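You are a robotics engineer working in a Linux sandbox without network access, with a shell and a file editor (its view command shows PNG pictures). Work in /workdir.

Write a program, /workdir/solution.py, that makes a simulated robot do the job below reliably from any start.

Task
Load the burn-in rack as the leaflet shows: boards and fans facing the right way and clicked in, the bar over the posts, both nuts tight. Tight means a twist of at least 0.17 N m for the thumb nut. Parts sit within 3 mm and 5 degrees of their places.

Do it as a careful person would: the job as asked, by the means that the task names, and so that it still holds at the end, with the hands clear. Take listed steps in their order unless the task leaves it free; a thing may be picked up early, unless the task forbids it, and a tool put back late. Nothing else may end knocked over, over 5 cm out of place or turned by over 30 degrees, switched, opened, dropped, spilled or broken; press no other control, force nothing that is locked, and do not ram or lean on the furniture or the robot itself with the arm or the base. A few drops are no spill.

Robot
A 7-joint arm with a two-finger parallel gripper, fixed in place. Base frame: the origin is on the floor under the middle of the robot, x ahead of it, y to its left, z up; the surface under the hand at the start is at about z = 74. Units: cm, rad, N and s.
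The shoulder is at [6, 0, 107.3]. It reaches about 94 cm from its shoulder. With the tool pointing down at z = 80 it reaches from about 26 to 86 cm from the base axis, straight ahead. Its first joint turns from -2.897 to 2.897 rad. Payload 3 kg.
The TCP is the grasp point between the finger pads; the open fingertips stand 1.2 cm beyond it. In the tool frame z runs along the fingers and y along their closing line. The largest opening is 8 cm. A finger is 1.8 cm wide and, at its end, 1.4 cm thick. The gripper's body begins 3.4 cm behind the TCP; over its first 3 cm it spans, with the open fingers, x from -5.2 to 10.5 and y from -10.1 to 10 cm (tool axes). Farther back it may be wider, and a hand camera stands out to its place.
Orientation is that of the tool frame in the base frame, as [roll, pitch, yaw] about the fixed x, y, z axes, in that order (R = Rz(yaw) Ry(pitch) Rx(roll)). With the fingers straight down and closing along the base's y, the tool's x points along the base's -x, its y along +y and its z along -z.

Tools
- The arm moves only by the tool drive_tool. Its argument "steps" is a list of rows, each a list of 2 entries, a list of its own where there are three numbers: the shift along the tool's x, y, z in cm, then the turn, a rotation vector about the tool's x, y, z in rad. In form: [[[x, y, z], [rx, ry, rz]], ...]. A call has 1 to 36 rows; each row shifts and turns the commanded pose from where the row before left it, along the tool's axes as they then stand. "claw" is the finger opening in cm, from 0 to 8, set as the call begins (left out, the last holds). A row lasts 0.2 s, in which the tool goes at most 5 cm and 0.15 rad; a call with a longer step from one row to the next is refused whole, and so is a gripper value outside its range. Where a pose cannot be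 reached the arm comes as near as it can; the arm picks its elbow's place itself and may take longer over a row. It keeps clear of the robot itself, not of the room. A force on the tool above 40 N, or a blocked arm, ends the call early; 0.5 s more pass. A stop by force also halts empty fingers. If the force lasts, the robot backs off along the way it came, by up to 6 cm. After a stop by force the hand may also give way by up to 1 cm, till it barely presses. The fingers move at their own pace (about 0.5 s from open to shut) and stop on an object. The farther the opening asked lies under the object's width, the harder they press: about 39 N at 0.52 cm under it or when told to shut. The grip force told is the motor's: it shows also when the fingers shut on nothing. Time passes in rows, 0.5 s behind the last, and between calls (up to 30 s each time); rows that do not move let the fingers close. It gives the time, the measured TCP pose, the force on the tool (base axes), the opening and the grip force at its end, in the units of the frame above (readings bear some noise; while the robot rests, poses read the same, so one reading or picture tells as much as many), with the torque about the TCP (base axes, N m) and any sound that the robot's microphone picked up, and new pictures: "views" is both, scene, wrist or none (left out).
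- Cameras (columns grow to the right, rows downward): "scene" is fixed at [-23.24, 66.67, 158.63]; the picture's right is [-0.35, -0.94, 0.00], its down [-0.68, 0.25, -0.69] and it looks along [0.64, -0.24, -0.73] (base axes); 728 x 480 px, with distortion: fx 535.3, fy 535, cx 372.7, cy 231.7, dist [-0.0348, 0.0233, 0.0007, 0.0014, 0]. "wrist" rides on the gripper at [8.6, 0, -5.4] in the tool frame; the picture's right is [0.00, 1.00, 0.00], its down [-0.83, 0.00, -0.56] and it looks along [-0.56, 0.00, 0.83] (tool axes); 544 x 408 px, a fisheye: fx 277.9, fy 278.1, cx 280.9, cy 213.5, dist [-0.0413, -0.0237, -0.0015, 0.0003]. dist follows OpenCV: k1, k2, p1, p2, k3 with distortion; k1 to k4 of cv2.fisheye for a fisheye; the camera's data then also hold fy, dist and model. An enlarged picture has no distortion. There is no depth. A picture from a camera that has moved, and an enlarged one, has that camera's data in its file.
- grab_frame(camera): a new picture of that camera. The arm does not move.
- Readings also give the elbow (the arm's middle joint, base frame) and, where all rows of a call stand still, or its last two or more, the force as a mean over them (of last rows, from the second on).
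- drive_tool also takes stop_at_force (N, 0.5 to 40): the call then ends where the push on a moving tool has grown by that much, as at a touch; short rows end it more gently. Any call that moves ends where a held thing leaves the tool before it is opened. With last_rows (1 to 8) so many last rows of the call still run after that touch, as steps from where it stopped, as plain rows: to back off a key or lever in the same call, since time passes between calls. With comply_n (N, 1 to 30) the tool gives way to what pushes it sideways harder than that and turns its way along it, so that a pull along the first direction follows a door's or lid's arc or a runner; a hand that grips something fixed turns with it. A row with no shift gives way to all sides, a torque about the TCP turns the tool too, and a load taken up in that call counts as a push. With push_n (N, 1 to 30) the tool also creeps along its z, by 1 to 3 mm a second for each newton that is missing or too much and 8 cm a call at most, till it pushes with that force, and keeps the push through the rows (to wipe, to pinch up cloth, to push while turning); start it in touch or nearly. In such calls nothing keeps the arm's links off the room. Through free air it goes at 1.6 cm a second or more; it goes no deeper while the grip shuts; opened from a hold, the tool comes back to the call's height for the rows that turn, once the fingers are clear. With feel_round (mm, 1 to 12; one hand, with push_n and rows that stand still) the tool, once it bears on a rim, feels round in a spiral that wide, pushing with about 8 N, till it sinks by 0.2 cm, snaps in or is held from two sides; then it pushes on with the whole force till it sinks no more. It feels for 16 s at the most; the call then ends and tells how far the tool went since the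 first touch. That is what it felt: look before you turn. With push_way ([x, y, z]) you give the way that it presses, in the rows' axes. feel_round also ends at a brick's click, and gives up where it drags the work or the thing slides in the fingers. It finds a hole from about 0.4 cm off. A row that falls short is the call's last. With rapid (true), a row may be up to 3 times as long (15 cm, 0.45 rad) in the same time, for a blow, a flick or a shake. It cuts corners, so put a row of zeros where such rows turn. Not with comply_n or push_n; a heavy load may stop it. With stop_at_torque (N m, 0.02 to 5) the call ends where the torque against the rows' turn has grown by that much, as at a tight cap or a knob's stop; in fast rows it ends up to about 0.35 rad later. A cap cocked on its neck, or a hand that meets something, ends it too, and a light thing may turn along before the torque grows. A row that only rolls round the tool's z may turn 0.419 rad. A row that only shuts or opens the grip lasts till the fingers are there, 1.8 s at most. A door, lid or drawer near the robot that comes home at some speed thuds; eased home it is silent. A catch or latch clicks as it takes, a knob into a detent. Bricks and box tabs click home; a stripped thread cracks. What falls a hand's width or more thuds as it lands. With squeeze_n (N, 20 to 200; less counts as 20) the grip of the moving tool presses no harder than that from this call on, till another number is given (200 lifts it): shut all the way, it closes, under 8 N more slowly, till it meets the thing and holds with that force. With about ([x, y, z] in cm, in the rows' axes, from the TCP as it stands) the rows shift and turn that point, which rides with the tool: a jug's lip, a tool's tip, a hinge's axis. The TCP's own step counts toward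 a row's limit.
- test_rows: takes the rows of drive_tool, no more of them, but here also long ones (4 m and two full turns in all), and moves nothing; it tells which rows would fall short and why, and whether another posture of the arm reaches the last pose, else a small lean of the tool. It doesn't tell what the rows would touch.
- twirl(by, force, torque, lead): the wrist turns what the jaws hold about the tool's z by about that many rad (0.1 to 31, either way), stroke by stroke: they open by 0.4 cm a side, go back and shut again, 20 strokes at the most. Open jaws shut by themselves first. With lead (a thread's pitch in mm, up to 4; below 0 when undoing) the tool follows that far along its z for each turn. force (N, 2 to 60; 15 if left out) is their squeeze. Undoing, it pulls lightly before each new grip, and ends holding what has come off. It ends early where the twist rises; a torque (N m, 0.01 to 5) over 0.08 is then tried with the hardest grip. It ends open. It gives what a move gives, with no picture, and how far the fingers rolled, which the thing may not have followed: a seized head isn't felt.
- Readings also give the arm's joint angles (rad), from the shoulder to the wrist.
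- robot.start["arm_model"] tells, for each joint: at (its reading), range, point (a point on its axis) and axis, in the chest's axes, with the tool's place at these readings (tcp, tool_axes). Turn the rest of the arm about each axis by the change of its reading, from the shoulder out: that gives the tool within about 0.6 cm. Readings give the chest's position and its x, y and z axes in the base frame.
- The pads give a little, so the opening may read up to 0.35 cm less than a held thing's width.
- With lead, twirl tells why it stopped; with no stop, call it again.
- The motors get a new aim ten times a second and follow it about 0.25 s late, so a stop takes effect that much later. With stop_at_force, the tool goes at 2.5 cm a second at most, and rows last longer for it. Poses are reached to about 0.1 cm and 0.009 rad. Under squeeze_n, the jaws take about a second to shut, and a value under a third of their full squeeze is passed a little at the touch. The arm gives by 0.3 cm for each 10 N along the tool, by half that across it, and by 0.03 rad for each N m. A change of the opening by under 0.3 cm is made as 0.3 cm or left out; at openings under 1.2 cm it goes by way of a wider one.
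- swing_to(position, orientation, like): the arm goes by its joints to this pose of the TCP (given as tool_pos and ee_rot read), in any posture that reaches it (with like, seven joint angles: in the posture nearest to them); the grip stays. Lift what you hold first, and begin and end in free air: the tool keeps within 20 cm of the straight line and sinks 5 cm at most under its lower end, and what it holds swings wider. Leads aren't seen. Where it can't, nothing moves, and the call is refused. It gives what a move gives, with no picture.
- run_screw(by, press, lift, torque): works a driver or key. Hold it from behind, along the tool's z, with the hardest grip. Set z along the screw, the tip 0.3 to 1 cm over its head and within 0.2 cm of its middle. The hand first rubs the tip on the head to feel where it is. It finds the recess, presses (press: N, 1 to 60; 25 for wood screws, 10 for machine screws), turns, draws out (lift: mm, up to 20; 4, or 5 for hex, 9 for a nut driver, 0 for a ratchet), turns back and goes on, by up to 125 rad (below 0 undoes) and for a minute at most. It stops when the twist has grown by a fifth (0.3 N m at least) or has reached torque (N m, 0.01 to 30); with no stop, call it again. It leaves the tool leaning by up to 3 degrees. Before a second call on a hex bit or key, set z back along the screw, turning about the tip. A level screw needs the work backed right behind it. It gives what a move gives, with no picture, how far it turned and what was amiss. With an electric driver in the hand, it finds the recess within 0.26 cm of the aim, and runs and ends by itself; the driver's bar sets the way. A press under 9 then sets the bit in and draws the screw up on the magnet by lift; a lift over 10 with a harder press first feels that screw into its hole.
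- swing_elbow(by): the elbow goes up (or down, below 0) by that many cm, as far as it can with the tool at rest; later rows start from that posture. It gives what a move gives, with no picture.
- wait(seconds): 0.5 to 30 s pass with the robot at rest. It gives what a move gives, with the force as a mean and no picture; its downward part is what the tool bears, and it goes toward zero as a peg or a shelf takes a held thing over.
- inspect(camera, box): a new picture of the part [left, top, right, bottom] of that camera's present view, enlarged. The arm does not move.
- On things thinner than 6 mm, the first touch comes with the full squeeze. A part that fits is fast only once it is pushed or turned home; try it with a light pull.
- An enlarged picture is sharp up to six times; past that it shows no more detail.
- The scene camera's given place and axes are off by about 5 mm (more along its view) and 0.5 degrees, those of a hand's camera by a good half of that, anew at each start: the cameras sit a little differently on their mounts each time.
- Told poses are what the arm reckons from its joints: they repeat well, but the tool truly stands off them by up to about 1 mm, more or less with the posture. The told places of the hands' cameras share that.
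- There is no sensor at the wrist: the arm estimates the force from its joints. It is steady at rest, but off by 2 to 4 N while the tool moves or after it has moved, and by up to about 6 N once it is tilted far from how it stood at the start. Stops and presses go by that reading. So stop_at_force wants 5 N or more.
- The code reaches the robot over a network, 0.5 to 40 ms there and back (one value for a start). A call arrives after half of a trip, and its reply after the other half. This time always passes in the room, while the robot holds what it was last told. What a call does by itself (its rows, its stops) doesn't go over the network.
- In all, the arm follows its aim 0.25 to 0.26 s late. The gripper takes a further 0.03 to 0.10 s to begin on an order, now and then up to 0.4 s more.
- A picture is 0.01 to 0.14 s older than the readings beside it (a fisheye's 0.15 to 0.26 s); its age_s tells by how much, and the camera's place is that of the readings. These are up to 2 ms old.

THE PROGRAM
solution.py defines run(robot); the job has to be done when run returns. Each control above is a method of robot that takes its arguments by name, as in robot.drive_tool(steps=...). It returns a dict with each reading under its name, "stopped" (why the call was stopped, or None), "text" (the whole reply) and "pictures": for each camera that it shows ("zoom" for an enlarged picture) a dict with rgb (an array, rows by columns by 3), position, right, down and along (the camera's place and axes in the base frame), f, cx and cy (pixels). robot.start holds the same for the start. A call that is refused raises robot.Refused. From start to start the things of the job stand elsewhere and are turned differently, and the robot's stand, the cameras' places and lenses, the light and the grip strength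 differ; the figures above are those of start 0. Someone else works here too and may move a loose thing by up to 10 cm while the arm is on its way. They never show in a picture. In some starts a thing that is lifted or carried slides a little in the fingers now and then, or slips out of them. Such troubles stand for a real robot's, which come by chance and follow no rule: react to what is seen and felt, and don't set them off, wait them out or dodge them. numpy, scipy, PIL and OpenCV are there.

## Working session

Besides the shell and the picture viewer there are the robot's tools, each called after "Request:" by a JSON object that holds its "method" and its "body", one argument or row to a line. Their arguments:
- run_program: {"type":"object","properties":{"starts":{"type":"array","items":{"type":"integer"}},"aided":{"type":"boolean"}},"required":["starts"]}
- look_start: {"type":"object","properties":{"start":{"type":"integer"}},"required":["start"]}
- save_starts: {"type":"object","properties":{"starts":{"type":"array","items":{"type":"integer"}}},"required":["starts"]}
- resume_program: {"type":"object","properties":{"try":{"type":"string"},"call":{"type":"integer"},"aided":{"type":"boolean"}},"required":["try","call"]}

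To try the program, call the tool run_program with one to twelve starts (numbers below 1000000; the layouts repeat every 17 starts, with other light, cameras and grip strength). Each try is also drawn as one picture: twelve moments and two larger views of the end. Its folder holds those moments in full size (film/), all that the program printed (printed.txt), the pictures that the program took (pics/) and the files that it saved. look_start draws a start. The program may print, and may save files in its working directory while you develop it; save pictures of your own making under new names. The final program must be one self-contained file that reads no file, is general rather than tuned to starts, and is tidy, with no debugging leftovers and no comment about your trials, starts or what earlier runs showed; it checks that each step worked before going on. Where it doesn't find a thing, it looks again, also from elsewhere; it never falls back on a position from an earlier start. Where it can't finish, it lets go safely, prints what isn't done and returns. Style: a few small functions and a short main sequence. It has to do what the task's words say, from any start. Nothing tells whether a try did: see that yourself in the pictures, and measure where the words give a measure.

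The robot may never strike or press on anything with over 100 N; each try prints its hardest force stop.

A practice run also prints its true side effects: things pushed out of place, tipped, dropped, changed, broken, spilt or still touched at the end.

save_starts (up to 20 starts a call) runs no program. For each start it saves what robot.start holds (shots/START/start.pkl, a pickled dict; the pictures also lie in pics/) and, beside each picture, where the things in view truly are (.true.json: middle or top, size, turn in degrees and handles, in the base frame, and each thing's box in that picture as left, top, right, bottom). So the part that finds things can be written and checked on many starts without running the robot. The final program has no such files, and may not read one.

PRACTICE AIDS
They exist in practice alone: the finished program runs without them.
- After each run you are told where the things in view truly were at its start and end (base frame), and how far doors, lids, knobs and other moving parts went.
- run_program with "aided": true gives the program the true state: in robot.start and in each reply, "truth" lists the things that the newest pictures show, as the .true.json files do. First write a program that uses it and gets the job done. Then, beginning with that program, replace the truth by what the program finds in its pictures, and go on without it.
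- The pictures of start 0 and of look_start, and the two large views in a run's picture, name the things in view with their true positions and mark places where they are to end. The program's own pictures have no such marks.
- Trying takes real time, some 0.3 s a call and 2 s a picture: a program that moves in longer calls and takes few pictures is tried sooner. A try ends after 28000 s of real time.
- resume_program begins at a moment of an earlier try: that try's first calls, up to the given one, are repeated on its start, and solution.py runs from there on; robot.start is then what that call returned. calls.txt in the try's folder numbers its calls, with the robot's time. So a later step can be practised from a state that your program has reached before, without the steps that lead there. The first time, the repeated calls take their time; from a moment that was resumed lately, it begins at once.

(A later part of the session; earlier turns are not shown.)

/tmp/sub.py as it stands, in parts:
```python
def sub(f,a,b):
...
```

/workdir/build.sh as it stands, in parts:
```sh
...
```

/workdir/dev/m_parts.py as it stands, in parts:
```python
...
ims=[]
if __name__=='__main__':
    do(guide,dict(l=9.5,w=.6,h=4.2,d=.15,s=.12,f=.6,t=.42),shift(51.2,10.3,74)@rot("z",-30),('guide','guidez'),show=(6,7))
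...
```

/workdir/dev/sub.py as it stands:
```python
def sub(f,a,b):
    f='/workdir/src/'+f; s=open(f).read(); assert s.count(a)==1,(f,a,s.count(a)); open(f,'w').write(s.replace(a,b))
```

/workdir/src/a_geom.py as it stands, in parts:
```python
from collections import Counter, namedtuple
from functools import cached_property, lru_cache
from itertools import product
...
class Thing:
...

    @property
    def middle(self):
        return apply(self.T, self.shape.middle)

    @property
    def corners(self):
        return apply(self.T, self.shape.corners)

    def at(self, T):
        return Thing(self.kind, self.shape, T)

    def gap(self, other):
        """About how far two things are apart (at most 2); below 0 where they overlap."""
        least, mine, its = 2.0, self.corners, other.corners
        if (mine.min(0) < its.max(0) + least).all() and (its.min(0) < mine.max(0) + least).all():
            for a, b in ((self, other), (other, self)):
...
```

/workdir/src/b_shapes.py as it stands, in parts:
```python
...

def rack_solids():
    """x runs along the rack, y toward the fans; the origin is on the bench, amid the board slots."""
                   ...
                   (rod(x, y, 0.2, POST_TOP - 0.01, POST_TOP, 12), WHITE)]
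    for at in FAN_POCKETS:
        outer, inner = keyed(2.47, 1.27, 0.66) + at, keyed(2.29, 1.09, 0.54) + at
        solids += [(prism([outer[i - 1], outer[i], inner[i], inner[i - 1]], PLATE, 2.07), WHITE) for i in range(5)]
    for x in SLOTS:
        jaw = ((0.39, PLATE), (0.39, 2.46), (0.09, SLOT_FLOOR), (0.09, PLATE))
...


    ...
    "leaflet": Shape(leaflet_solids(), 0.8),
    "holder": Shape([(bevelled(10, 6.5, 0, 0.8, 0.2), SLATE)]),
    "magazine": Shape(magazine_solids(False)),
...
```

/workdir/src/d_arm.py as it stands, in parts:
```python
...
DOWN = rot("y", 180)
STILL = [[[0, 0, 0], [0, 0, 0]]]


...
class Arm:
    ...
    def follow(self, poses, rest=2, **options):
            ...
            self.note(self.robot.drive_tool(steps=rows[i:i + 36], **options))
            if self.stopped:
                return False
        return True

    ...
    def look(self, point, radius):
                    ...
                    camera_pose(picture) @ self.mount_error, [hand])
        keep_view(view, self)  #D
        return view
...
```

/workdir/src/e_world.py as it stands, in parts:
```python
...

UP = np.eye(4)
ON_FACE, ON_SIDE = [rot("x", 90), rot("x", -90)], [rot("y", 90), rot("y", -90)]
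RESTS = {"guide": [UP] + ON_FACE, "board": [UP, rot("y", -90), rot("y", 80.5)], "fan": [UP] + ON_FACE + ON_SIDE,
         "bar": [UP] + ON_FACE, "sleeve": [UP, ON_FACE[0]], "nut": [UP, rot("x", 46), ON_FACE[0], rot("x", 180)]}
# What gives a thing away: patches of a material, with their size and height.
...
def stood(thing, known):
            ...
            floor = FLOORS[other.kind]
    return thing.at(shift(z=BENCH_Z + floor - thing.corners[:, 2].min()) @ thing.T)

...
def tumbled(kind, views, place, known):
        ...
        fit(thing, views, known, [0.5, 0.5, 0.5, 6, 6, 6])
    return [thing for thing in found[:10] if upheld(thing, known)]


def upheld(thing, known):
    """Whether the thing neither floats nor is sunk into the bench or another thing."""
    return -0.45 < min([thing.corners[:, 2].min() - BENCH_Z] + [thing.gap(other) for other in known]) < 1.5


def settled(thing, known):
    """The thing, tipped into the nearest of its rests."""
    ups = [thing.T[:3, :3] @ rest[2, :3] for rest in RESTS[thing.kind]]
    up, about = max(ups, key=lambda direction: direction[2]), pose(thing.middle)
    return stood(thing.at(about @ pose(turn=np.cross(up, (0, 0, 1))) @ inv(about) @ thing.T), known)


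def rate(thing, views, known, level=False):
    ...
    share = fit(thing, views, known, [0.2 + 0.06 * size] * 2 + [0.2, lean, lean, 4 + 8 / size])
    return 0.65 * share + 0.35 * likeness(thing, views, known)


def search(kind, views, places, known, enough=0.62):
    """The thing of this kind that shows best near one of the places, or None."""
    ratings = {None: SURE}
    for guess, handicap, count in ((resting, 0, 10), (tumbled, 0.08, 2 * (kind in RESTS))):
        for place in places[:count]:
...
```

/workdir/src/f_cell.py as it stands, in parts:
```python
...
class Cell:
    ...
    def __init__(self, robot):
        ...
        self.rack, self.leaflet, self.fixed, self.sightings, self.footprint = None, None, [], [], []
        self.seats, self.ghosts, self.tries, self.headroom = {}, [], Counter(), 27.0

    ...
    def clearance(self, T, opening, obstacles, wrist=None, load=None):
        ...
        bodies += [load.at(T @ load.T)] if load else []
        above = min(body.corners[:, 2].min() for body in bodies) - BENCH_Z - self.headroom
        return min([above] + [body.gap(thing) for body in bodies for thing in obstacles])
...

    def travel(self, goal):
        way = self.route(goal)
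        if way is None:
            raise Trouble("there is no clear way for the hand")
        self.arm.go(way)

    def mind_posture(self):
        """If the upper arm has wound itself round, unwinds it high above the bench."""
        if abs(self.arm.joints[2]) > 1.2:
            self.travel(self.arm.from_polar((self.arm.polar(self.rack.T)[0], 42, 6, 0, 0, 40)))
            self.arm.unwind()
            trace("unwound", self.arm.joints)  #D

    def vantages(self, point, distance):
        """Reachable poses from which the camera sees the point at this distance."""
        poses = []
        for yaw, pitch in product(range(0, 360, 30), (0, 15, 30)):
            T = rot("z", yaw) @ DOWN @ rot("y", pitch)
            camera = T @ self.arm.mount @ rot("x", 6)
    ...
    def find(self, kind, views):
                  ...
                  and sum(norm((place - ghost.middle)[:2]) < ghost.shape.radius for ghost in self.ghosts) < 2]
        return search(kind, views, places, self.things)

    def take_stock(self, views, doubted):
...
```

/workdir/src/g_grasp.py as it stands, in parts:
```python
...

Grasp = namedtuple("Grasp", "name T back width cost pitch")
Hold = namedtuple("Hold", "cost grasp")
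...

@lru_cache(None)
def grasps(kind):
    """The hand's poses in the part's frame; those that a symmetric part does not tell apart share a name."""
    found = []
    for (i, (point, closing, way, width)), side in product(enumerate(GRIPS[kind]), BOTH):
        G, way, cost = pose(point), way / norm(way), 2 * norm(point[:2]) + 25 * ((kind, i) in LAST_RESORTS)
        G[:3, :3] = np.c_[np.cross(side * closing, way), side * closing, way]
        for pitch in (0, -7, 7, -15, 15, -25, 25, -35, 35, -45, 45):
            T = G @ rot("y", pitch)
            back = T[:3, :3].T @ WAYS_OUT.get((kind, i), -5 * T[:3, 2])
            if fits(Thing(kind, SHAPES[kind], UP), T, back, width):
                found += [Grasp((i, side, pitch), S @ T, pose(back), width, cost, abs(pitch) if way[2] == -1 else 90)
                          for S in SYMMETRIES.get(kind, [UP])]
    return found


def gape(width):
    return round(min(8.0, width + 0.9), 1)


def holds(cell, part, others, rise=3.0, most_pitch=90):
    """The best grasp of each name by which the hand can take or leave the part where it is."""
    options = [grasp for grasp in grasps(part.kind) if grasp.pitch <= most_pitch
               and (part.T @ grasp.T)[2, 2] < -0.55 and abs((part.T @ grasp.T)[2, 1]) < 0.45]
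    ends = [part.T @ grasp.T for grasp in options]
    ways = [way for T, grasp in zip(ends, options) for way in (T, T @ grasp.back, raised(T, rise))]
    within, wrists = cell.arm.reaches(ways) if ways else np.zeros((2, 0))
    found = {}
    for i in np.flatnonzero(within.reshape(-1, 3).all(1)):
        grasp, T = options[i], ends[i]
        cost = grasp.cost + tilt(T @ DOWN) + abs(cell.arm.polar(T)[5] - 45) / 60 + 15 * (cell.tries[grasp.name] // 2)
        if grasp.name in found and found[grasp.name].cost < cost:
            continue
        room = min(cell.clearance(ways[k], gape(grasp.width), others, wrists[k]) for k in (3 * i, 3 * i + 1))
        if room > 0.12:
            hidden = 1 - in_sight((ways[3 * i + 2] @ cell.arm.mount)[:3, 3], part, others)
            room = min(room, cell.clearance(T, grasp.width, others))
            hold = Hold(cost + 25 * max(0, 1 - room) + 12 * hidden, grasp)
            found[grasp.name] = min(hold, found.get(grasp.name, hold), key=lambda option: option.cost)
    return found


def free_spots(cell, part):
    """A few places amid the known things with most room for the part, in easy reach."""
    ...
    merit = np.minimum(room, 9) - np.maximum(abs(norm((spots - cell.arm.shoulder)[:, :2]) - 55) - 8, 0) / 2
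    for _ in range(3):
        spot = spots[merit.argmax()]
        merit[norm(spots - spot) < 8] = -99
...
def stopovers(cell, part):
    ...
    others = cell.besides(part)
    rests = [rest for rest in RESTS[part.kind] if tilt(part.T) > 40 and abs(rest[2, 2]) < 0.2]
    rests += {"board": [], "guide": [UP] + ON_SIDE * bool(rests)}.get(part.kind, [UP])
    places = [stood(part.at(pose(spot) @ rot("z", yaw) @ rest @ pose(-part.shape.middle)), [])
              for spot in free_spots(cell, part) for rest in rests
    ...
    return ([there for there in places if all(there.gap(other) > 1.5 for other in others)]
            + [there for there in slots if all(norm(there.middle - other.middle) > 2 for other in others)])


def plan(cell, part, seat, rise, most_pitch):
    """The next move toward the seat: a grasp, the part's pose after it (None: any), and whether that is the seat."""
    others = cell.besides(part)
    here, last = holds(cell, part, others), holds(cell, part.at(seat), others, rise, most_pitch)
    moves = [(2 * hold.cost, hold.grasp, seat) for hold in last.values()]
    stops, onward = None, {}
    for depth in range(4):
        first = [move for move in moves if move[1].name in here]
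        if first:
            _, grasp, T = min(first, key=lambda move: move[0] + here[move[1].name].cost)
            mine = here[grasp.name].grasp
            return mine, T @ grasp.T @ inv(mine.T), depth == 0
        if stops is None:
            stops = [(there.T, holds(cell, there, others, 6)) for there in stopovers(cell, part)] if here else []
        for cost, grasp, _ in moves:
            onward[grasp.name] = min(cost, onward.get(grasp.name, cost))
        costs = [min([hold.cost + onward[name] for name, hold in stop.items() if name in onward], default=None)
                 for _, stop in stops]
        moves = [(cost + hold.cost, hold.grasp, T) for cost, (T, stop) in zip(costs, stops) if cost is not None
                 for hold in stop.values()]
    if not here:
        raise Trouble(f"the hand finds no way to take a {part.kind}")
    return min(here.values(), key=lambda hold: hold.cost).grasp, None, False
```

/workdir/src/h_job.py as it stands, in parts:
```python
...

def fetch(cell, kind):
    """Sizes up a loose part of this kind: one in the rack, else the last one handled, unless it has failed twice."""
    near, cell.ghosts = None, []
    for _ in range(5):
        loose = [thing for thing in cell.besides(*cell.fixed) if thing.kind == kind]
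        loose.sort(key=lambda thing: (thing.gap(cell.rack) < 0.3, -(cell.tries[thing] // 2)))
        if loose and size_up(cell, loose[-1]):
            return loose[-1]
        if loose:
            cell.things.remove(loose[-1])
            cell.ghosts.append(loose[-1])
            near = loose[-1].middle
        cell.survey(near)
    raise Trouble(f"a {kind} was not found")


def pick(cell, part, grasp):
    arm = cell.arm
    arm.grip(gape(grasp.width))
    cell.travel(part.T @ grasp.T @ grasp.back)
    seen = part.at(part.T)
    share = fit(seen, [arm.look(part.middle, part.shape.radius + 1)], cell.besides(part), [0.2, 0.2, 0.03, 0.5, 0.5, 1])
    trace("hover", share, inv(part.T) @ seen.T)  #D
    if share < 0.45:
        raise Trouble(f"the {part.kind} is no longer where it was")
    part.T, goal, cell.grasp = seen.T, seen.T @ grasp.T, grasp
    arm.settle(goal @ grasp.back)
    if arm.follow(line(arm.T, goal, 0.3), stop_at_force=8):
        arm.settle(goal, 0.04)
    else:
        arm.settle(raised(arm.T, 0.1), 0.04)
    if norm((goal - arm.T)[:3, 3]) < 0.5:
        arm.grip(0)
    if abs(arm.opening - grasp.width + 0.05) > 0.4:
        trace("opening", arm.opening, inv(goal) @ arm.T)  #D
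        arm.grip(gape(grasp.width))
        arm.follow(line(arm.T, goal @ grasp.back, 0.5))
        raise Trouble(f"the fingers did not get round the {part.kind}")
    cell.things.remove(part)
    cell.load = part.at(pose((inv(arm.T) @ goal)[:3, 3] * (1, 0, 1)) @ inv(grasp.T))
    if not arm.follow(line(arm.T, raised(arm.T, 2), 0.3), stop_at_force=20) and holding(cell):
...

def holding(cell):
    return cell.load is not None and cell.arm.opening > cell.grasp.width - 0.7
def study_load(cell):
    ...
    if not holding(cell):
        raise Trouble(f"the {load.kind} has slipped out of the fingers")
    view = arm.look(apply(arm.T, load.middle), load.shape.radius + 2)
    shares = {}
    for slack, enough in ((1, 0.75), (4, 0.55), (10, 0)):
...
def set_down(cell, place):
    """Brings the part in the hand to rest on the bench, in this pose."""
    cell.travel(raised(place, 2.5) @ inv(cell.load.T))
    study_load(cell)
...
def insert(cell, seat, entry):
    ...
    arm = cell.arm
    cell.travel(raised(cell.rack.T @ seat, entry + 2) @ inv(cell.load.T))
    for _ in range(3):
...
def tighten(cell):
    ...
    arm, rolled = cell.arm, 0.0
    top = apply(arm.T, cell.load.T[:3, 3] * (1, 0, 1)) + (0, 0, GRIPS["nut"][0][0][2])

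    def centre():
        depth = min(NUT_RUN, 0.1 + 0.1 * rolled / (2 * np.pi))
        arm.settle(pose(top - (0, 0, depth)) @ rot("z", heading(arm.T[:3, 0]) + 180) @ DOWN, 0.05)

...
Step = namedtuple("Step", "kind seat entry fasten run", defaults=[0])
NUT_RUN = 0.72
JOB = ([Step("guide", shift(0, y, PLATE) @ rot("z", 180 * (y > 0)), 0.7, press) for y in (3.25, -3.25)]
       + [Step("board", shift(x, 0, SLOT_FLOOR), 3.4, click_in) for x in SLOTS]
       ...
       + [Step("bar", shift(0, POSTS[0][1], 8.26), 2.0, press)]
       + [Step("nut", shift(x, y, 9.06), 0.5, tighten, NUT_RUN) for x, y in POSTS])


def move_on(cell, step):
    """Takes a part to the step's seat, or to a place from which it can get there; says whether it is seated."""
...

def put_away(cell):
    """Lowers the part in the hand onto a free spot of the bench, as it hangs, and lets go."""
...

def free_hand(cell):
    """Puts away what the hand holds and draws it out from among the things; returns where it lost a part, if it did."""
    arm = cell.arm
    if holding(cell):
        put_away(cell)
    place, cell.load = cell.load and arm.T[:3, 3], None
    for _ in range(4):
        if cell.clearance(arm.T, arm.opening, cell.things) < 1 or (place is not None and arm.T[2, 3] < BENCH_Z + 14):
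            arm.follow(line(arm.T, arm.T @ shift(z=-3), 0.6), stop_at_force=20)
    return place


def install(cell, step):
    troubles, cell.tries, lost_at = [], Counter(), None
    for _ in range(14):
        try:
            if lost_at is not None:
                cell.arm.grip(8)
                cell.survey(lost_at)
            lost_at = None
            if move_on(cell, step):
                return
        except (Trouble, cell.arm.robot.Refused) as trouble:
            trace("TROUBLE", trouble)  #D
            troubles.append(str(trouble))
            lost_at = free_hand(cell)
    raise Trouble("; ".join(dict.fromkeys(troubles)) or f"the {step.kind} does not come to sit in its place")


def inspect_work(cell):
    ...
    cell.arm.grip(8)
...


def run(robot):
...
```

View /workdir/v/a.png

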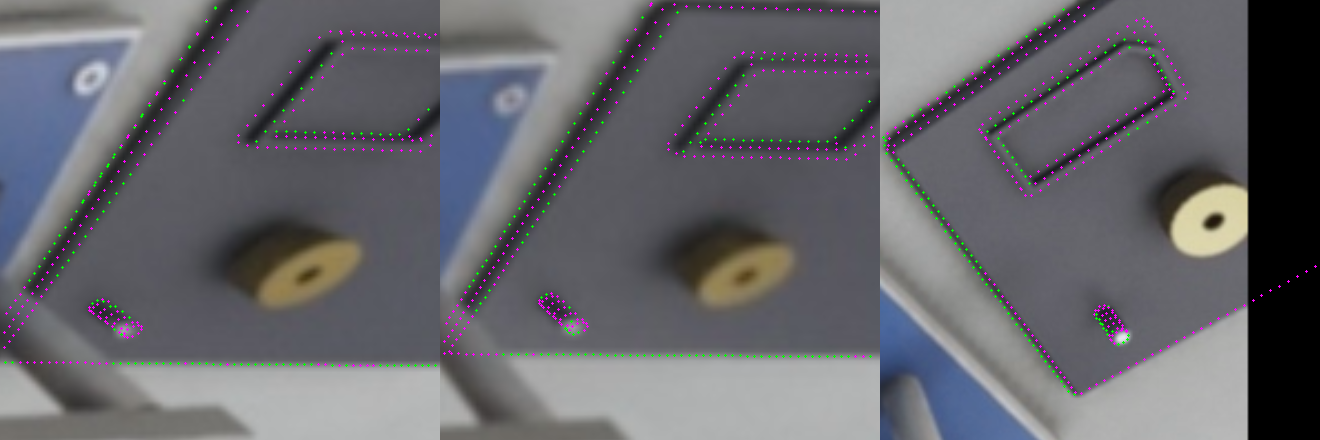

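```bash
cd /workdir && cp -r src /tmp/src_bak2 && cat > /tmp/ed.py <<'EOF'
exec(open('/workdir/dev/sub.py').read())
def cut(f,a,b,new):
    f='/workdir/src/'+f; s=open(f).read(); i=s.index(a); j=s.index(b,i+1) if b else len(s); open(f,'w').write(s[:i]+new+s[j:])
open('/workdir/dev/sub.py','a').write('''def cut(f,a,b,new):
    f='/workdir/src/'+f; s=open(f).read(); i=s.index(a); j=s.index(b,i+1) if b else len(s); open(f,'w').write(s[:i]+new+s[j:])
''')
# shapes
sub('b_shapes.py','''    for at in FAN_POCKETS:
        outer, inner = keyed(2.47, 1.27, 0.66) + at, keyed(2.29, 1.09, 0.54) + at
        solids += [(prism([outer[i - 1], outer[i], inner[i], inner[i - 1]], PLATE, 2.07), WHITE) for i in range(5)]
''','''    for at in FAN_POCKETS:
        solids += fan_pocket(at, PLATE, 2.07, WHITE)
''')
sub('b_shapes.py','''def rack_solids():''','''def fan_pocket(at, z0, z1, material):
    outer, inner = keyed(2.47, 1.27, 0.66) + at, keyed(2.29, 1.09, 0.54) + at
    return [(prism([outer[i - 1], outer[i], inner[i], inner[i - 1]], z0, z1), material) for i in range(5)]


def holder_solids():
    solids = [(bevelled(10, 6.5, 0, 0.8, 0.2), SLATE)]
    for side in (-1, 1):
        solids += [(rod(7.5 * side, -3.5, 0.27, 0.8, 2.3, 8), STEEL)] + fan_pocket((4.8 * side, 3.8), 0.8, 1.3, SLATE)
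    return solids


def rack_solids():''')
sub('b_shapes.py','"holder": Shape([(bevelled(10, 6.5, 0, 0.8, 0.2), SLATE)]),','"holder": Shape(holder_solids()),')
# arm
sub('d_arm.py','''            if self.stopped:
                return False
        return True''','''            if "left the tool" in str(self.stopped):
                raise Trouble("a part has slipped out of the fingers")
            if self.stopped:
                return False
        return True''')
sub('d_arm.py','''        keep_view(view, self)  #D''','''        scale = min(1.0, SHARPEST * norm(local) / view.f)
        view = view.scaled(np.zeros(2), scale, np.int32(scale * view.size)) if scale < 0.9 else view
        keep_view(view, self)  #D''')
sub('d_arm.py','''STILL = [[[0, 0, 0], [0, 0, 0]]]''','''STILL = [[[0, 0, 0], [0, 0, 0]]]
SHARPEST = 40  # Pixels to the cm, beyond which the shapes are not exact enough.''')
# world
cut('e_world.py','def upheld(','def settled(','''def upheld(thing, known):
    """Whether the thing can stay as it is: its middle is amid the places where it bears, and it is sunk into nothing."""
    points = apply(thing.T, thing.shape.points)
    gaps = [(other.kind, other.shape.distance(apply(inv(other.T), points))) for other in known if thing.gap(other) < 0.5]
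    gaps.append(("bench", points[:, 2] - BENCH_Z))
    bearing = points[np.min([gap for kind, gap in gaps if kind != "leaflet"], 0) < 0.5] - thing.middle
    spread = (bearing @ np.array([T[:3, 0] for T in SPINS]).T).max(0, initial=-99)
    return min(gap.min() for _, gap in gaps) > -0.5 and spread.min() > -0.15 * thing.shape.radius


''')
sub('e_world.py','''    return [thing for thing in found[:10] if upheld(thing, known)]''','''    return found[:10]''')
sub('e_world.py','''UP = np.eye(4)
''','''UP = np.eye(4)
SPINS = [rot("z", yaw) for yaw in range(0, 360, 30)]
''')
sub('e_world.py','''    return 0.65 * share + 0.35 * likeness(thing, views, known)''','''    doubt = 0.3 * (thing.kind in RESTS and not upheld(thing, known))
    return 0.65 * share + 0.35 * likeness(thing, views, known) - doubt''')
sub('e_world.py','''def search(kind, views, places, known, enough=0.62):
    """The thing of this kind that shows best near one of the places, or None."""
    ratings = {None: SURE}
''','''def search(kind, views, places, known, enough=0.62, hunches=()):
    """The thing of this kind that shows best, of the hunches or near one of the places; or None."""
    ratings = {None: SURE, **{thing: rate(thing, best_views(views, thing.middle, 3), known) for thing in hunches}}
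''')
# cell
sub('f_cell.py','''        return search(kind, views, places, self.things)
''','''        hunches = [thing.at(thing.T) for thing in self.hunches if thing.kind == kind]
        thing = search(kind, views, [hunch.middle for hunch in hunches[:1]] + places, self.things, hunches=hunches)
        if kind == "holder" and thing and thing.T[:3, 1] @ self.rack.T[:3, 1] < 0:
            thing.T = thing.T @ rot("z", 180)
        return thing
''')
sub('f_cell.py','self.seats, self.ghosts, self.tries, self.headroom = {}, [], Counter(), 27.0','self.seats, self.hunches, self.ghosts, self.tries, self.headroom = {}, [], [], Counter(), 27.0')
cut('f_cell.py','    def travel(','    def mind_posture','''    def travel(self, goal):
        way = self.route(goal)
        if way is None:
            raise Trouble("there is no clear way for the hand")
        self.arm.go(way)

    def carry(self, place):
        """Brings the part in the hand to this pose; a small one, which could be lost in the rack, round its front."""
        goal = place @ inv(self.load.T)
        start, end = apply(inv(self.rack.T), [self.arm.T[:3, 3], goal[:3, 3]])
        if self.load.kind in ROUND and (abs(np.linspace(start, end)[:, :2]) < (10.5, 7)).all(1)[5:].any():
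            for x in np.clip((start[0], end[0]), -15, 15):
                way = self.route(pose(apply(self.rack.T, (x, -11, 12)), rotvec(goal)))
                if way:
                    self.arm.go(way)
        self.travel(goal)

''')
# grasps
cut('g_grasp.py','Grasp = namedtuple','PAD =','''# T is the hand's pose in the part's frame. A skew is a turn of the open hand about the vertical,
# which a lying part follows as the fingers close.
Grasp = namedtuple("Grasp", "name T back width cost pitch skew", defaults=[0])
Hold = namedtuple("Hold", "cost grasp")
# In a part's frame: the grasp point, the closing line, the way the fingers point and the width;
# then a price for last resorts, and the way out where that is not straight back.
Grip = namedtuple("Grip", "point closing way width price out", defaults=[0, None])
X, Y, Z = np.eye(3)
BOTH = (-1, 1)
GRIPS = {
    "guide": [Grip((x, 0, 3.2), Y, -Z, 1.18) for x in (0, -3, 3, -6, 6, -8.6, 8.6)]
    + [Grip((8.3 * a, 1.12 * b, 2.1), Z, -a * X - b * Y, 4.2) for a in BOTH for b in BOTH]
    + [Grip((x, 0.95 * b, 2.1), Z, -b * Y, 4.2) for x in (0, -4.5, 4.5) for b in BOTH],
    "board": [Grip((x, -0.95, 8.1), Y, -Z, 3.9) for x in (0, -0.5, 0.6)]
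    + [Grip((1.65, -0.95, 8.1), Y, -X - Z, 3.6), Grip((-0.5, -0.95, 8.1), Y, X - Z, 3.9),
       Grip((0.6, -2.1, 8), X, Y, 1.36, 25), Grip((0.6, 0.2, 8), X, -Y, 1.36, 25),
       Grip((1.55, -0.95, 8.05), Z, -X, 1.7, 25), Grip((-0.65, 0, 5.1), Y, X, 5.8, 25), Grip((0.6, 0, 4), Y, -X, 5.8, 25)],
    "fan": [Grip((0, 0, 6.1), X, -Z, 5.98)] + [Grip((2 * a, 0, 5.7), Y, -a * X - Z, 2.48) for a in BOTH]
    + [Grip((0, 0.6 * a, 3.75 + 1.8 * b), X, -a * Y - b * Z, 5.98) for a in BOTH for b in BOTH]
    + [Grip((0, 0.8 * a, 3.37), Z, -a * Y, 6.75, 25) for a in BOTH],
    "sleeve": [Grip((0, 0, 6.3), Y, -Z, 1.4), Grip((1, 0, 6), Y, -X - Z, 1.4), Grip((0.85, 0, 4.7), Y, -X, 1.4),
               Grip((0.85, 0, 3.45), Z, -X, 6.9, 25)],
    "bar": [Grip((0, 0, 4.8), Y, -Z, 1.2), Grip((0, 0.4, 2.5), X, -Z, 6.8, 25, (0, 3.4, 1.6)),
            Grip((0, 0.95, 2.45), X, -Y - Z, 6.8, 25), Grip((0, 0.85, 2.8), Z, -Y, 5.6, 25)],
    "nut": [Grip((0, 0, 1.8), Y, -Z, 2.42), Grip((0.5, 0, 1.75), Y, -X - Z, 2.42), Grip((0.5, 0, -0.22), Y, Z - X, 2.42),
            Grip((0, 0, 0), Y, Z, 2.42), Grip((0.8, 0, 0.75), Z, -X, 1.5, 25)],
}
SYMMETRIES = {"bar": SPINS[::6], "nut": SPINS, "sleeve": SPINS + [shift(z=6.9) @ rot("y", 180) @ T for T in SPINS]}
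# How a part that lies can be left on the bench. A nut left at 103 degrees falls onto its rim.
STOPS = {**RESTS, "guide": RESTS["guide"] + ON_SIDE, "board": RESTS["board"][1:], "nut": [UP, rot("x", 46), rot("x", 103)]}
''')
cut('g_grasp.py','@lru_cache(None)\ndef grasps','def free_spots','''@lru_cache(None)
def grasps(kind):
    """All grasps of a part; those that a symmetric part does not tell apart share a name."""
    found = []
    for (i, grip), side in product(enumerate(GRIPS[kind]), BOTH):
        G, way, cost = pose(grip.point), grip.way / norm(grip.way), 2 * norm(grip.point[:2]) + grip.price
        G[:3, :3] = np.c_[np.cross(side * grip.closing, way), side * grip.closing, way]
        for pitch in (0, -7, 7, -15, 15, -25, 25, -35, 35, -45, 45):
            T = G @ rot("y", pitch)
            back = T[:3, :3].T @ (grip.out or -5 * T[:3, 2])
            if fits(Thing(kind, SHAPES[kind], UP), T, back, grip.width):
                found += [Grasp((i, side, pitch), S @ T, pose(back), grip.width, cost, abs(pitch) if way[2] == -1 else 90)
                          for S in SYMMETRIES.get(kind, [UP])]
    return found


def gape(width, skew=0):
    return round(min(8.0, (width + 2.4 * np.sin(np.radians(abs(skew)))) / np.cos(np.radians(skew)) + 0.9), 1)


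def skewed(part, grasp, share=1.0):
    """The part as it lies once it has followed (this share of) the grasp's skew."""
    about = pose((part.T @ grasp.T)[:3, 3])
    return part.at(about @ rot("z", share * grasp.skew) @ inv(about) @ part.T)


def can_follow(part, grasp, others):
    """Whether the skewed hand gets round the part, and the part has room to turn."""
    hand = Thing("hand", hand_shape(gape(grasp.width, grasp.skew)), skewed(part, grasp).T @ grasp.T)
    return hand.gap(part) > 0.15 and all(skewed(part, grasp, share).gap(other) > min(0, part.gap(other)) - 0.15
                                         for other in others for share in (0.5, 1))


def holds(cell, part, others, rise=3.0, most_pitch=90, skews=(0,)):
    """The best grasp of each name by which the hand can take or leave the part where it is."""
    options = [grasp._replace(skew=skew) for skew in skews for grasp in grasps(part.kind) if grasp.pitch <= most_pitch
               and part.T[2, :3] @ grasp.T[:3, 2] < -0.55 and abs(part.T[2, :3] @ grasp.T[:3, 1]) < 0.45]
    ends = [skewed(part, grasp).T @ grasp.T for grasp in options]
    ways = [way for T, grasp in zip(ends, options) for way in (T, T @ grasp.back, raised(T, rise))]
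    within, wrists = cell.arm.reaches(ways) if ways else np.zeros((2, 0))
    found = {}
    for i in np.flatnonzero(within.reshape(-1, 3).all(1)):
        grasp, T = options[i], ends[i]
        cost = grasp.cost + tilt(T @ DOWN) + 150 * T[2, 1] ** 2 + abs(cell.arm.polar(T)[5] - 45) / 60
        cost += 6 * abs(grasp.skew) + 15 * (cell.tries[grasp.name] // 2)
        if grasp.name in found and found[grasp.name].cost < cost:
            continue
        room = min(cell.clearance(ways[k], gape(grasp.width, grasp.skew), others, wrists[k]) for k in (3 * i, 3 * i + 1))
        if room > 0.12 and (not grasp.skew or can_follow(part, grasp, others)):
            hidden = 1 - in_sight((ways[3 * i + 2] @ cell.arm.mount)[:3, 3], part, others)
            room = min(room, cell.clearance(T, grasp.width, others))
            hold = Hold(cost + 25 * max(0, 1 - room) + 12 * hidden, grasp)
            found[grasp.name] = min(hold, found.get(grasp.name, hold), key=lambda option: option.cost)
    return found


''')
sub('g_grasp.py','''    for _ in range(3):
        spot =''','''    merit -= norm(spots - part.middle) / 20
    for _ in range(3):
        spot =''')
sub('g_grasp.py','''    rests = [rest for rest in RESTS[part.kind] if tilt(part.T) > 40 and abs(rest[2, 2]) < 0.2]
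    rests += {"board": [], "guide": [UP] + ON_SIDE * bool(rests)}.get(part.kind, [UP])
''','''    rests = [rest for rest in STOPS[part.kind] if rest is UP or tilt(part.T) > 40]
''')
cut('g_grasp.py','def plan(',None,'''def plan(cell, part, seat, rise, most_pitch):
    """The next move toward the seat: a grasp, the part's pose after it (None: any), and whether that is the seat."""
    others = cell.besides(part)
    here = holds(cell, part, others, skews=(0, -20, 20, -40, 40) if 60 < tilt(part.T) < 120 else (0,))
    if not here:
        raise Trouble(f"the hand finds no way to take a {part.kind}")
    last = holds(cell, part.at(seat), others, rise, most_pitch)
    moves = {name: (2 * hold.cost, hold.grasp, seat) for name, hold in last.items()}

    def cost(name):
        return moves[name][0] if name in moves else 1e6

    if all(hold.grasp.skew or name not in moves for name, hold in here.items()):
        stops = [(there.T, holds(cell, there, others, 6)) for there in stopovers(cell, part)]
        for T, stop in stops * 4:
            onward = 100 + min([hold.cost + cost(name) for name, hold in stop.items()], default=1e6)
            moves.update({name: (hold.cost + onward, hold.grasp, T) for name, hold in stop.items()
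                          if hold.cost + onward < cost(name)})
    mine = min(here.values(), key=lambda hold: hold.cost + cost(hold.grasp.name)).grasp
    if mine.name not in moves:
        return mine, None, False
    _, grasp, T = moves[mine.name]
    return mine, T @ grasp.T @ inv(mine.T), T is seat
''')
# job
cut('h_job.py','def fetch(','def holding(','''def fetch(cell, kind):
    """Sizes up a loose part of this kind: one in the rack, else the last one handled, unless it has failed twice."""
    near = None
    for _ in range(4):
        loose = [thing for thing in cell.besides(*cell.fixed) if thing.kind == kind]
        loose.sort(key=lambda thing: (thing.gap(cell.rack) < 0.3, -(cell.tries[thing] // 2)))
        if loose and cell.tries[loose[-1]] < 4 and size_up(cell, loose[-1]):
            return loose[-1]
        if loose:
            cell.things.remove(loose[-1])
            cell.ghosts.append(loose[-1])
            near = loose[-1].middle
        cell.survey(near)
    cell.ghosts = []
    raise Trouble(f"a {kind} was not found")


def take(cell, part, grasp):
    """Closes the fingers on the part, after a last look at it."""
    arm, opening = cell.arm, gape(grasp.width, grasp.skew)
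    arm.grip(opening)
    cell.travel(skewed(part, grasp).T @ grasp.T @ grasp.back)
    seen = part.at(part.T)
    share = fit(seen, [arm.look(part.middle, part.shape.radius + 1)], cell.besides(part), [0.2, 0.2, 0.03, 0.5, 0.5, 1])
    trace("hover", share, inv(part.T) @ seen.T)  #D
    if share > 0.45:
        part.T = seen.T
    elif in_sight((arm.T @ arm.mount)[:3, 3], part, cell.besides(part)) > 0.3:
        raise Trouble(f"the {part.kind} is no longer where it was")
    goal, cell.grasp = skewed(part, grasp).T @ grasp.T, grasp
    arm.settle(goal @ grasp.back)
    arm.settle(goal if arm.follow(line(arm.T, goal, 0.3), stop_at_force=8) else raised(arm.T, 0.1), 0.04)
    if norm((goal - arm.T)[:3, 3]) < 0.5:
        arm.grip(0)
    if abs(arm.opening - grasp.width + 0.05) > 0.4:
        trace("opening", arm.opening, inv(goal) @ arm.T)  #D
        arm.grip(opening)
        arm.follow(line(arm.T, goal @ grasp.back, 0.5))
        raise Trouble(f"the fingers did not get round the {part.kind}")
    cell.things.remove(part)
    cell.load = part.at(pose((inv(arm.T) @ goal)[:3, 3] * (1, 0, 1)) @ inv(grasp.T))


def lift(cell):
    if not cell.arm.follow(line(cell.arm.T, raised(cell.arm.T, 2), 0.3), stop_at_force=20):
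        raise Trouble(f"the {let_go(cell).kind} is held fast")
    study_load(cell)


''')
sub('h_job.py','''        raise Trouble(f"the {load.kind} has slipped out of the fingers")
    view = arm.look(apply(arm.T, load.middle), load.shape.radius + 2)
''','''        raise Trouble("a part has slipped out of the fingers")
    view = arm.look(apply(arm.T, load.middle), load.shape.radius + 2)
    if in_sight(view.T[:3, 3], load.at(arm.T @ load.T), [t for t in cell.things if t is not cell.rack]) < 0.4:
        return view
''')
sub('h_job.py','cell.travel(raised(place, 2.5) @ inv(cell.load.T))','cell.carry(raised(place, 2.5))')
sub('h_job.py','cell.travel(raised(cell.rack.T @ seat, entry + 2) @ inv(cell.load.T))','cell.carry(raised(cell.rack.T @ seat, entry + 2))')
sub('h_job.py','''    top = apply(arm.T, cell.load.T[:3, 3] * (1, 0, 1)) + (0, 0, GRIPS["nut"][0][0][2])

    def centre():
        depth = min(NUT_RUN, 0.1 + 0.1 * rolled / (2 * np.pi))
        arm.settle(pose(top - (0, 0, depth)) @''','''    start = apply(arm.T, cell.load.T[:3, 3] * (1, 0, 1))

    def centre():
        height = max(cell.rack.T[2, 3] + NUT_SEAT, start[2] - 0.1 - 0.1 * rolled / (2 * np.pi))
        arm.settle(shift(*start[:2], height + GRIPS["nut"][0].point[2]) @''')
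sub('h_job.py','NUT_RUN = 0.72\n','NUT_SEAT = 9.06\n')
sub('h_job.py','shift(x, y, 9.06), 0.5, tighten, NUT_RUN)','shift(x, y, NUT_SEAT), 0.5, tighten, 0.72)')
cut('h_job.py','def move_on(','def put_away','''def has_entered(step, part, place):
    """Whether the part already stands straight in its seat, though it may not be home."""
    off = inv(place) @ part.T
    return norm(off[:2, 3]) < 0.25 and off[2, 3] < step.run + 0.45 and norm(rotvec(off)[:2 + (step.kind not in ROUND)]) < 0.07


def move_on(cell, step):
    """Takes a part to the step's seat, or to a place from which it can get there; says whether it is seated."""
    part = fetch(cell, step.kind)
    cell.tries[part] += 1
    grasp, place, final = plan(cell, part, cell.rack.T @ step.seat, step.run + step.entry + 2, 0 if step.run else 25)
    trace("plan", step.kind, grasp.name, grasp.skew, final, place, "lean", tilt(part.T @ grasp.T @ DOWN), place is not None and tilt(place @ grasp.T @ DOWN))  #D
    cell.tries[grasp.name] += 1
    take(cell, part, grasp)
    if final and has_entered(step, part, place):
        lower(cell, 0.4)
    else:
        lift(cell)
        cell.arm.clicks = 0
        if place is None:
            raise Trouble(f"the {step.kind} cannot be turned upright")
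        if final or (step.kind == "board" and tilt(place) < 5):
            insert(cell, raised(inv(cell.rack.T) @ place, step.run), step.entry)
        else:
            set_down(cell, place)
    if final:
        step.fasten(cell)
    part = let_go(cell)
    part.T = place
    if final and sits(cell, part, inv(cell.rack.T) @ place):
        cell.fixed.append(part)
        cell.seats[part] = inv(cell.rack.T) @ place
    return part in cell.fixed


''')
cut('h_job.py','def free_hand(','def inspect_work','''def free_hand(cell):
    """Puts away what the hand holds and draws it out from among the things; returns a part that it lost, as it left."""
    arm = cell.arm
    if holding(cell):
        put_away(cell)
    lost, cell.load = cell.load and cell.load.at(arm.T @ cell.load.T), None
    for _ in range(4):
        if cell.clearance(arm.T, arm.opening, cell.things) < 1 or (lost and arm.T[2, 3] < BENCH_Z + 14):
            arm.follow(line(arm.T, arm.T @ shift(z=-3), 0.6), stop_at_force=20)
    return lost


def recover(cell, step):
    """Frees the hand, and looks for what fell out of it: where it fell, in its seat, and elsewhere."""
    lost = free_hand(cell)
    if lost:
        heights = np.arange(step.run + 0.15, step.run + step.entry, 0.7)
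        cell.hunches = [stood(lost, cell.things)] + [lost.at(raised(cell.rack.T @ step.seat, h)) for h in heights]
        cell.arm.grip(8)
        cell.survey(lost.middle)


def install(cell, step):
    troubles, cell.tries, cell.hunches, cell.ghosts = [], Counter(), [], []
    for _ in range(16):
        try:
            recover(cell, step)
            if move_on(cell, step):
                return
        except (Trouble, cell.arm.robot.Refused) as trouble:
            trace("TROUBLE", trouble)  #D
            troubles.append(str(trouble))
    raise Trouble("; ".join(dict.fromkeys(troubles)) or f"the {step.kind} does not come to sit in its place")


''')
sub('h_job.py','''({trouble}).")
''','''({trouble}).")
        with suppress(Trouble, robot.Refused):
            free_hand(cell)
''')
sub('a_geom.py','from functools','from contextlib import suppress\nfrom functools')
EOF
python /tmp/ed.py; ./build.sh dev/hook.py
cat > dev/t12.py <<'EOF'
exec(open('/workdir/dev/off.py').read())
def trace(*a): pass
def chain(cell,part,step):
    out=[]; t0=time.time()
    for _ in range(6):
        try: g,place,final=plan(cell,part,cell.rack.T@step.seat,step.run+step.entry+2,0 if step.run else 25)
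        except Trouble as e: out.append('NO WAY'); break
        if place is None: out.append(f'{g.name} STUCK'); break
        out.append(f'{g.name}{g.skew or ""} {tilt(part.T@g.T@DOWN):.0f}>{tilt(place@g.T@DOWN):.0f} t{tilt(place):.0f}'.replace(', ',',')); part.T=place
        if abs(tilt(place)-103)<1: part.T=settled(part.at(levelled(part)@rot('z',90)),[]).T if 0 else stood(part.at(pose(part.middle)@rot('x',90)@pose(-part.shape.middle)),[]).T
        part.T=levelled(part)
        if final: break
    return f'{time.time()-t0:.0f}s '+' | '.join(out)
if __name__=='__main__' and len(sys.argv)>1:
  run=sys.argv[1]
  for i in map(int,sys.argv[2:]):
    cell,V=offline(run,i); step=JOB[i]; kind=step.kind
    cell.things.remove([t for t in cell.things if t.kind==kind and t not in cell.fixed][-1]); base=list(cell.things)
    for rest in RESTS[kind][1:]:
        spot=next(free_spots(cell,Thing(kind,SHAPES[kind],cell.rack.T)))
        part=stood(Thing(kind,SHAPES[kind],pose(spot)@rot('z',30)@rest@pose(-SHAPES[kind].middle)),[]); part.T=levelled(part); cell.things=base+[part]
        print(kind,round(tilt(rest)),chain(cell,part,step),flush=True)
EOF
(timeout 560 python dev/t12.py 029_start6 0 8 12 > /tmp/o1 2>&1 & timeout 560 python dev/t12.py 029_start6 13 10 7 > /tmp/o2 2>&1; wait); cat /tmp/o1 /tmp/o2
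```

```text
1711 solution.py
guide 90 98s (12,-1,0) 0>0 t90 | (10,-1,7) 52>38 t90 | (0,1,35) 55>35 t0 | (0,1,0) 0>0 t0
guide 90 96s (11,1,0) 0>0 t90 | (9,1,7) 52>38 t90 | (0,1,35) 55>35 t0 | (0,1,0) 0>0 t0
fan 90 26s (6,1,7) 52>38 t0 | (0,1,0) 0>0 t0
fan 90 29s (4,-1,7)-20 52>38 t0 | (0,1,0) 0>0 t0
fan 90 23s (1,1,7) 52>38 t0 | (0,1,0) 0>0 t0
fan 90 65s (2,1,45) 0>0 t90 | (2,1,7) 38>52 t0 | (0,1,0) 0>0 t0
bar 90 18s (2, -1, 45) STUCK
bar 90 13s (2, 1, -45) STUCK
nut 46 1s (0,-1,0) 46>0 t0
nut 90 32s (1,-1,0) 45>1 t46 | (0,-1,0) 46>0 t0
nut 180 69s (2,-1,7) 52>25 t103 | (1,1,45) 0>44 t46 | (0,-1,0) 46>0 t0
sleeve 90 36s (1,-1,7) 52>38 t0 | (0,-1,0) 0>0 t0
board 90 36s (3,1,45) 0>0 t90 | (3,-1,7) 52>38 t0 | (0,-1,0) 0>0 t0
board 80 19s (4, 1, -35) STUCK
```

```bash
cd /workdir && cat > /tmp/t.py <<'EOF'
exec(open('/workdir/dev/off.py').read())
cell,V=offline('029_start6',7); kind='board'
cell.things.remove([t for t in cell.things if t.kind==kind and t not in cell.fixed][-1]); base=list(cell.things)
spot=next(free_spots(cell,Thing(kind,SHAPES[kind],cell.rack.T)))
part=stood(Thing(kind,SHAPES[kind],pose(spot)@rot('z',30)@RESTS['board'][2]@pose(-SHAPES[kind].middle)),[]); cell.things=base+[part]
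import cProfile,pstats
pr=cProfile.Profile(); pr.enable()
S=stopovers(cell,part); N=set()
for th in S:
    h=holds(cell,th,base,6)
    if tilt(th.T)<5: print(ps(inv(cell.rack.T)@th.T),[n for n in h if n[0]>2])
    elif tilt(th.T)<85: N|=set(h)
pr.disable(); print(sorted(N))
pstats.Stats(pr).sort_stats('cumtime').print_stats(9)
th=S[-1]
for g in grasps(kind):
    if g.name[0]==4 and abs(g.name[2])<16:
        T=th.T@g.T; w,wr=cell.arm.reaches([T,T@g.back,raised(T,6)]); hh=Thing('hand',hand_shape(gape(g.width)),T); o=min(base,key=hh.gap)
        print(g.name,round(tilt(T@DOWN)),w,round(hh.gap(o),2),o.kind,cell.arm.polar(T).round(1))
EOF
python /tmp/t.py | cut -c1-260 | grep -v "^$"
```

```text
[7.5 0.  2.5] yaw -0.0 tilt 0.0 [(3, -1, 0), (3, -1, -7), (3, -1, 7), (3, -1, 15), (3, -1, 25), (3, -1, 35), (3, -1, 45), (3, 1, 0), (3, 1, -7), (3, 1, 7), (3, 1, -15), (3, 1, -25), (3, 1, -35), (3, 1, -45), (4, -1, -7), (4, -1, -15), (4, -1, -25), (4, -1, -35
[(1, 1, -45), (1, 1, -35), (1, 1, -25), (4, -1, 7), (4, -1, 15), (4, -1, 25), (4, -1, 35), (4, 1, -35), (4, 1, -25), (4, 1, -15), (4, 1, -7), (4, 1, 0), (4, 1, 7), (4, 1, 15), (8, -1, -25), (8, -1, -15), (8, -1, -7), (8, -1, 0), (8, -1, 7), (8, -1, 45), (8, 1,
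         5271501 function calls (5254007 primitive calls) in 12.252 seconds
   Ordered by: cumulative time
   List reduced from 225 to 9 due to restriction <9>
   ncalls  tottime  percall  cumtime  percall filename:lineno(function)
       49    0.084    0.002   12.211    0.249 /workdir/src/g_grasp.py:78(holds)
     4229    0.118    0.000    7.265    0.002 /workdir/src/f_cell.py:24(clearance)
   139692    1.170    0.000    7.179    0.000 /workdir/src/a_geom.py:154(gap)
26239/8748    0.032    0.000    6.194    0.001 {built-in method builtins.min}
     5160    0.018    0.000    6.167    0.001 /workdir/src/g_grasp.py:92(<genexpr>)
       49    0.358    0.007    2.592    0.053 /workdir/src/d_arm.py:90(reaches)
   655824    2.271    0.000    2.271    0.000 {method 'reduce' of 'numpy.ufunc' objects}
   325341    1.713    0.000    1.781    0.000 /workdir/src/a_geom.py:37(apply)
    10728    0.365    0.000    1.705    0.000 /workdir/src/a_geom.py:133(distance)
(4, -1, 0) 45 [ True  True  True] -0.26 board [ 41.5  47.3 -22.7  -0.8  -0.   93.4]
(4, -1, -7) 38 [ True  True  True] 0.26 board [ 41.5  47.3 -22.7  -0.7  -0.   93.4]
(4, -1, 7) 52 [ True  True  True] -0.8 board [ 41.5  47.3 -22.7  -0.9  -0.1  93.4]
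(4, -1, -15) 30 [ True  True  True] 0.65 board [ 41.5  47.3 -22.7  -0.5  -0.   93.4]
(4, -1, 15) 60 [ True  True  True] -0.78 board [ 41.5  47.3 -22.7  -1.   -0.1  93.4]
(4, 1, 0) 45 [False False False] -1.34 board [ 41.5  47.3 -22.7  -0.8  -0.  -86.6]
(4, 1, -7) 52 [False False False] -1.08 board [ 41.5  47.3 -22.7  -0.9  -0.1 -86.6]
(4, 1, 7) 38 [False False False] -1.33 board [ 41.5  47.3 -22.7  -0.7  -0.  -86.6]
(4, 1, -15) 60 [False False False] -0.63 board [ 41.5  47.3 -22.7  -1.   -0.1 -86.6]
(4, 1, 15) 30 [False False False] -1.33 board [ 41.5  47.3 -22.7  -0.5  -0.  -86.6]
```

```bash
cd /workdir && cat > /tmp/ed.py <<'EOF'
exec(open('/workdir/dev/sub.py').read())
cut('a_geom.py','    @property\n    def middle','    def at(','''    @property
    def T(self):
        return self._T

    @T.setter
    def T(self, T):
        self._T, self.middle, self.corners = T, apply(T, self.shape.middle), apply(T, self.shape.corners)
        self.low, self.high = self.corners.min(0), self.corners.max(0)

''')
sub('a_geom.py','''        least, mine, its = 2.0, self.corners, other.corners
        if (mine.min(0) < its.max(0) + least).all() and (its.min(0) < mine.max(0) + least).all():''','''        least = 2.0
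        if np.maximum(self.low - other.high, other.low - self.high).max() < least:''')
sub('f_cell.py','min(body.corners[:, 2].min() for body in bodies)','min(body.low[2] for body in bodies)')
sub('e_world.py','BENCH_Z + floor - thing.corners[:, 2].min()','BENCH_Z + floor - thing.low[2]')
sub('g_grasp.py','''if all(norm(there.middle - other.middle) > 2 for other in others)])''','''if all(there.gap(other) > 0.2 or other.kind in ("rack", "guide") for other in others)])''')
sub('g_grasp.py','cost += 6 * abs(grasp.skew) + 15','cost += 250 * bool(grasp.skew) + abs(grasp.skew) + 15')
sub('g_grasp.py','''# How a part that lies can be left on the bench. A nut left at 103 degrees falls onto its rim.
STOPS = {**RESTS, "guide": RESTS["guide"] + ON_SIDE, "board": RESTS["board"][1:], "nut": [UP, rot("x", 46), rot("x", 103)]}''','''# How a part that lies can be left on the bench; where the hand cannot turn it far enough, it tips the rest of the way.
STOPS = {**RESTS, "guide": RESTS["guide"] + ON_SIDE, "board": RESTS["board"][1:],
         "bar": RESTS["bar"] + [rot("x", 16), rot("x", -16)], "nut": [UP, rot("x", 46), rot("x", 103)]}''')
sub('e_world.py','"bar": [UP] + ON_FACE,','"bar": [UP, rot("x", 92.5), rot("x", -92.5)],')
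EOF
python /tmp/ed.py; grep -n "\.T\[[^]]*\] *[+-]\?= " src/*.py; ./build.sh dev/hook.py
cat > dev/inject.py <<'EOF'
_follow = Arm.follow; _INJ = dict(left=None, load=None, step=None, n=0)
def _follow_inj(arm, poses, rest=2, **options):
    cell = _STATE.get("cell"); I = _INJ
    if cell and cell.load is not None and I["load"] is not cell.load:
        I["load"] = cell.load; I.setdefault("rng", np.random.default_rng(int(abs(cell.rack.T[:2, 3]).sum() * 1e4) + SEED))
        I["left"] = I["rng"].uniform(2, 50) if I["rng"].random() < ODDS.get(cell.load.kind, 0) and I["n"] < 1 else None
    if cell and cell.load is not None and I["left"] is not None and not options and arm.opening > 0.5:
        p = arm.T
        for i, T in enumerate(poses):
            I["left"] -= norm((T - p)[:3, 3]); p = T
            if I["left"] < 0:
                I["left"] = None; I["n"] += 1
                if i: _follow(arm, poses[:i], 0)
                _follow(arm, [q for q in poses[i:i + 2] if norm((q - arm.T)[:3, 3]) < 4.9][:1], 1, claw=float(min(8, cell.grasp.width + 0.8)))
                _follow(arm, [], 4, claw=0.0)
                trace("INJECT", cell.load.kind, "at", apply(inv(cell.rack.T), apply(arm.T, cell.load.middle)))
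                raise Trouble("injected")
    return _follow(arm, poses, rest, **options)
Arm.follow = _follow_inj
_install = install
def install(cell, step):
    _INJ["n"] = 0; i = [s is step for s in JOB].index(True)
    if i in SKIP: return
    try: _install(cell, step)
    except Trouble as t:
        trace("FAILED", i, step.kind, t); print("failed", i, step.kind); cell.arm.look_from_outside()
        with suppress(Trouble): free_hand(cell)
        if step.kind in ("guide",): raise
        if step.kind in ("sleeve", "bar"): SKIP.extend(range(12, 15))
EOF
(timeout 560 python dev/t12.py 029_start6 12 8 > /tmp/o1 2>&1 & timeout 560 python dev/t12.py 029_start6 7 2 > /tmp/o2 2>&1; wait); cat /tmp/o1 /tmp/o2
```

```text
1713 solution.py
bar 92 18s (2,1,7) 54>22 t16 | (0,-1,0) 16>0 t0
bar 92 38s (2,1,-45) 3>3 t92 | (2,1,7) 55>22 t16 | (0,-1,0) 16>0 t0
fan 90 26s (6,1,7) 52>38 t0 | (0,1,0) 0>0 t0
fan 90 38s (4,-1,-45) 0>0 t90 | (4,-1,7) 52>38 t0 | (0,1,0) 0>0 t0
fan 90 16s (1,1,7) 52>38 t0 | (0,1,0) 0>0 t0
fan 90 32s (2,1,45) 0>0 t90 | (2,1,7) 38>52 t0 | (0,1,0) 0>0 t0
board 90 28s (3,1,45) 0>0 t90 | (3,-1,7) 52>38 t0 | (0,-1,0) 0>0 t0
board 80 13s (4,1,15) 51>30 t0 | (0,-1,0) 0>0 t0
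board 90 36s (3,1,45) 0>0 t90 | (3,-1,7) 52>38 t0 | (0,-1,0) 0>0 t0
board 80 21s (4,1,15) 51>30 t0 | (0,-1,0) 0>0 t0
```

```bash
cd /workdir && printf 'SEED=1; SKIP=[]; ODDS=dict(guide=.45,board=.3,fan=.5,sleeve=.55,bar=.7,nut=.55)\n' > dev/_cfg.py && ./build.sh dev/hook.py dev/_cfg.py dev/inject.py
```

```text
1743 solution.py
```

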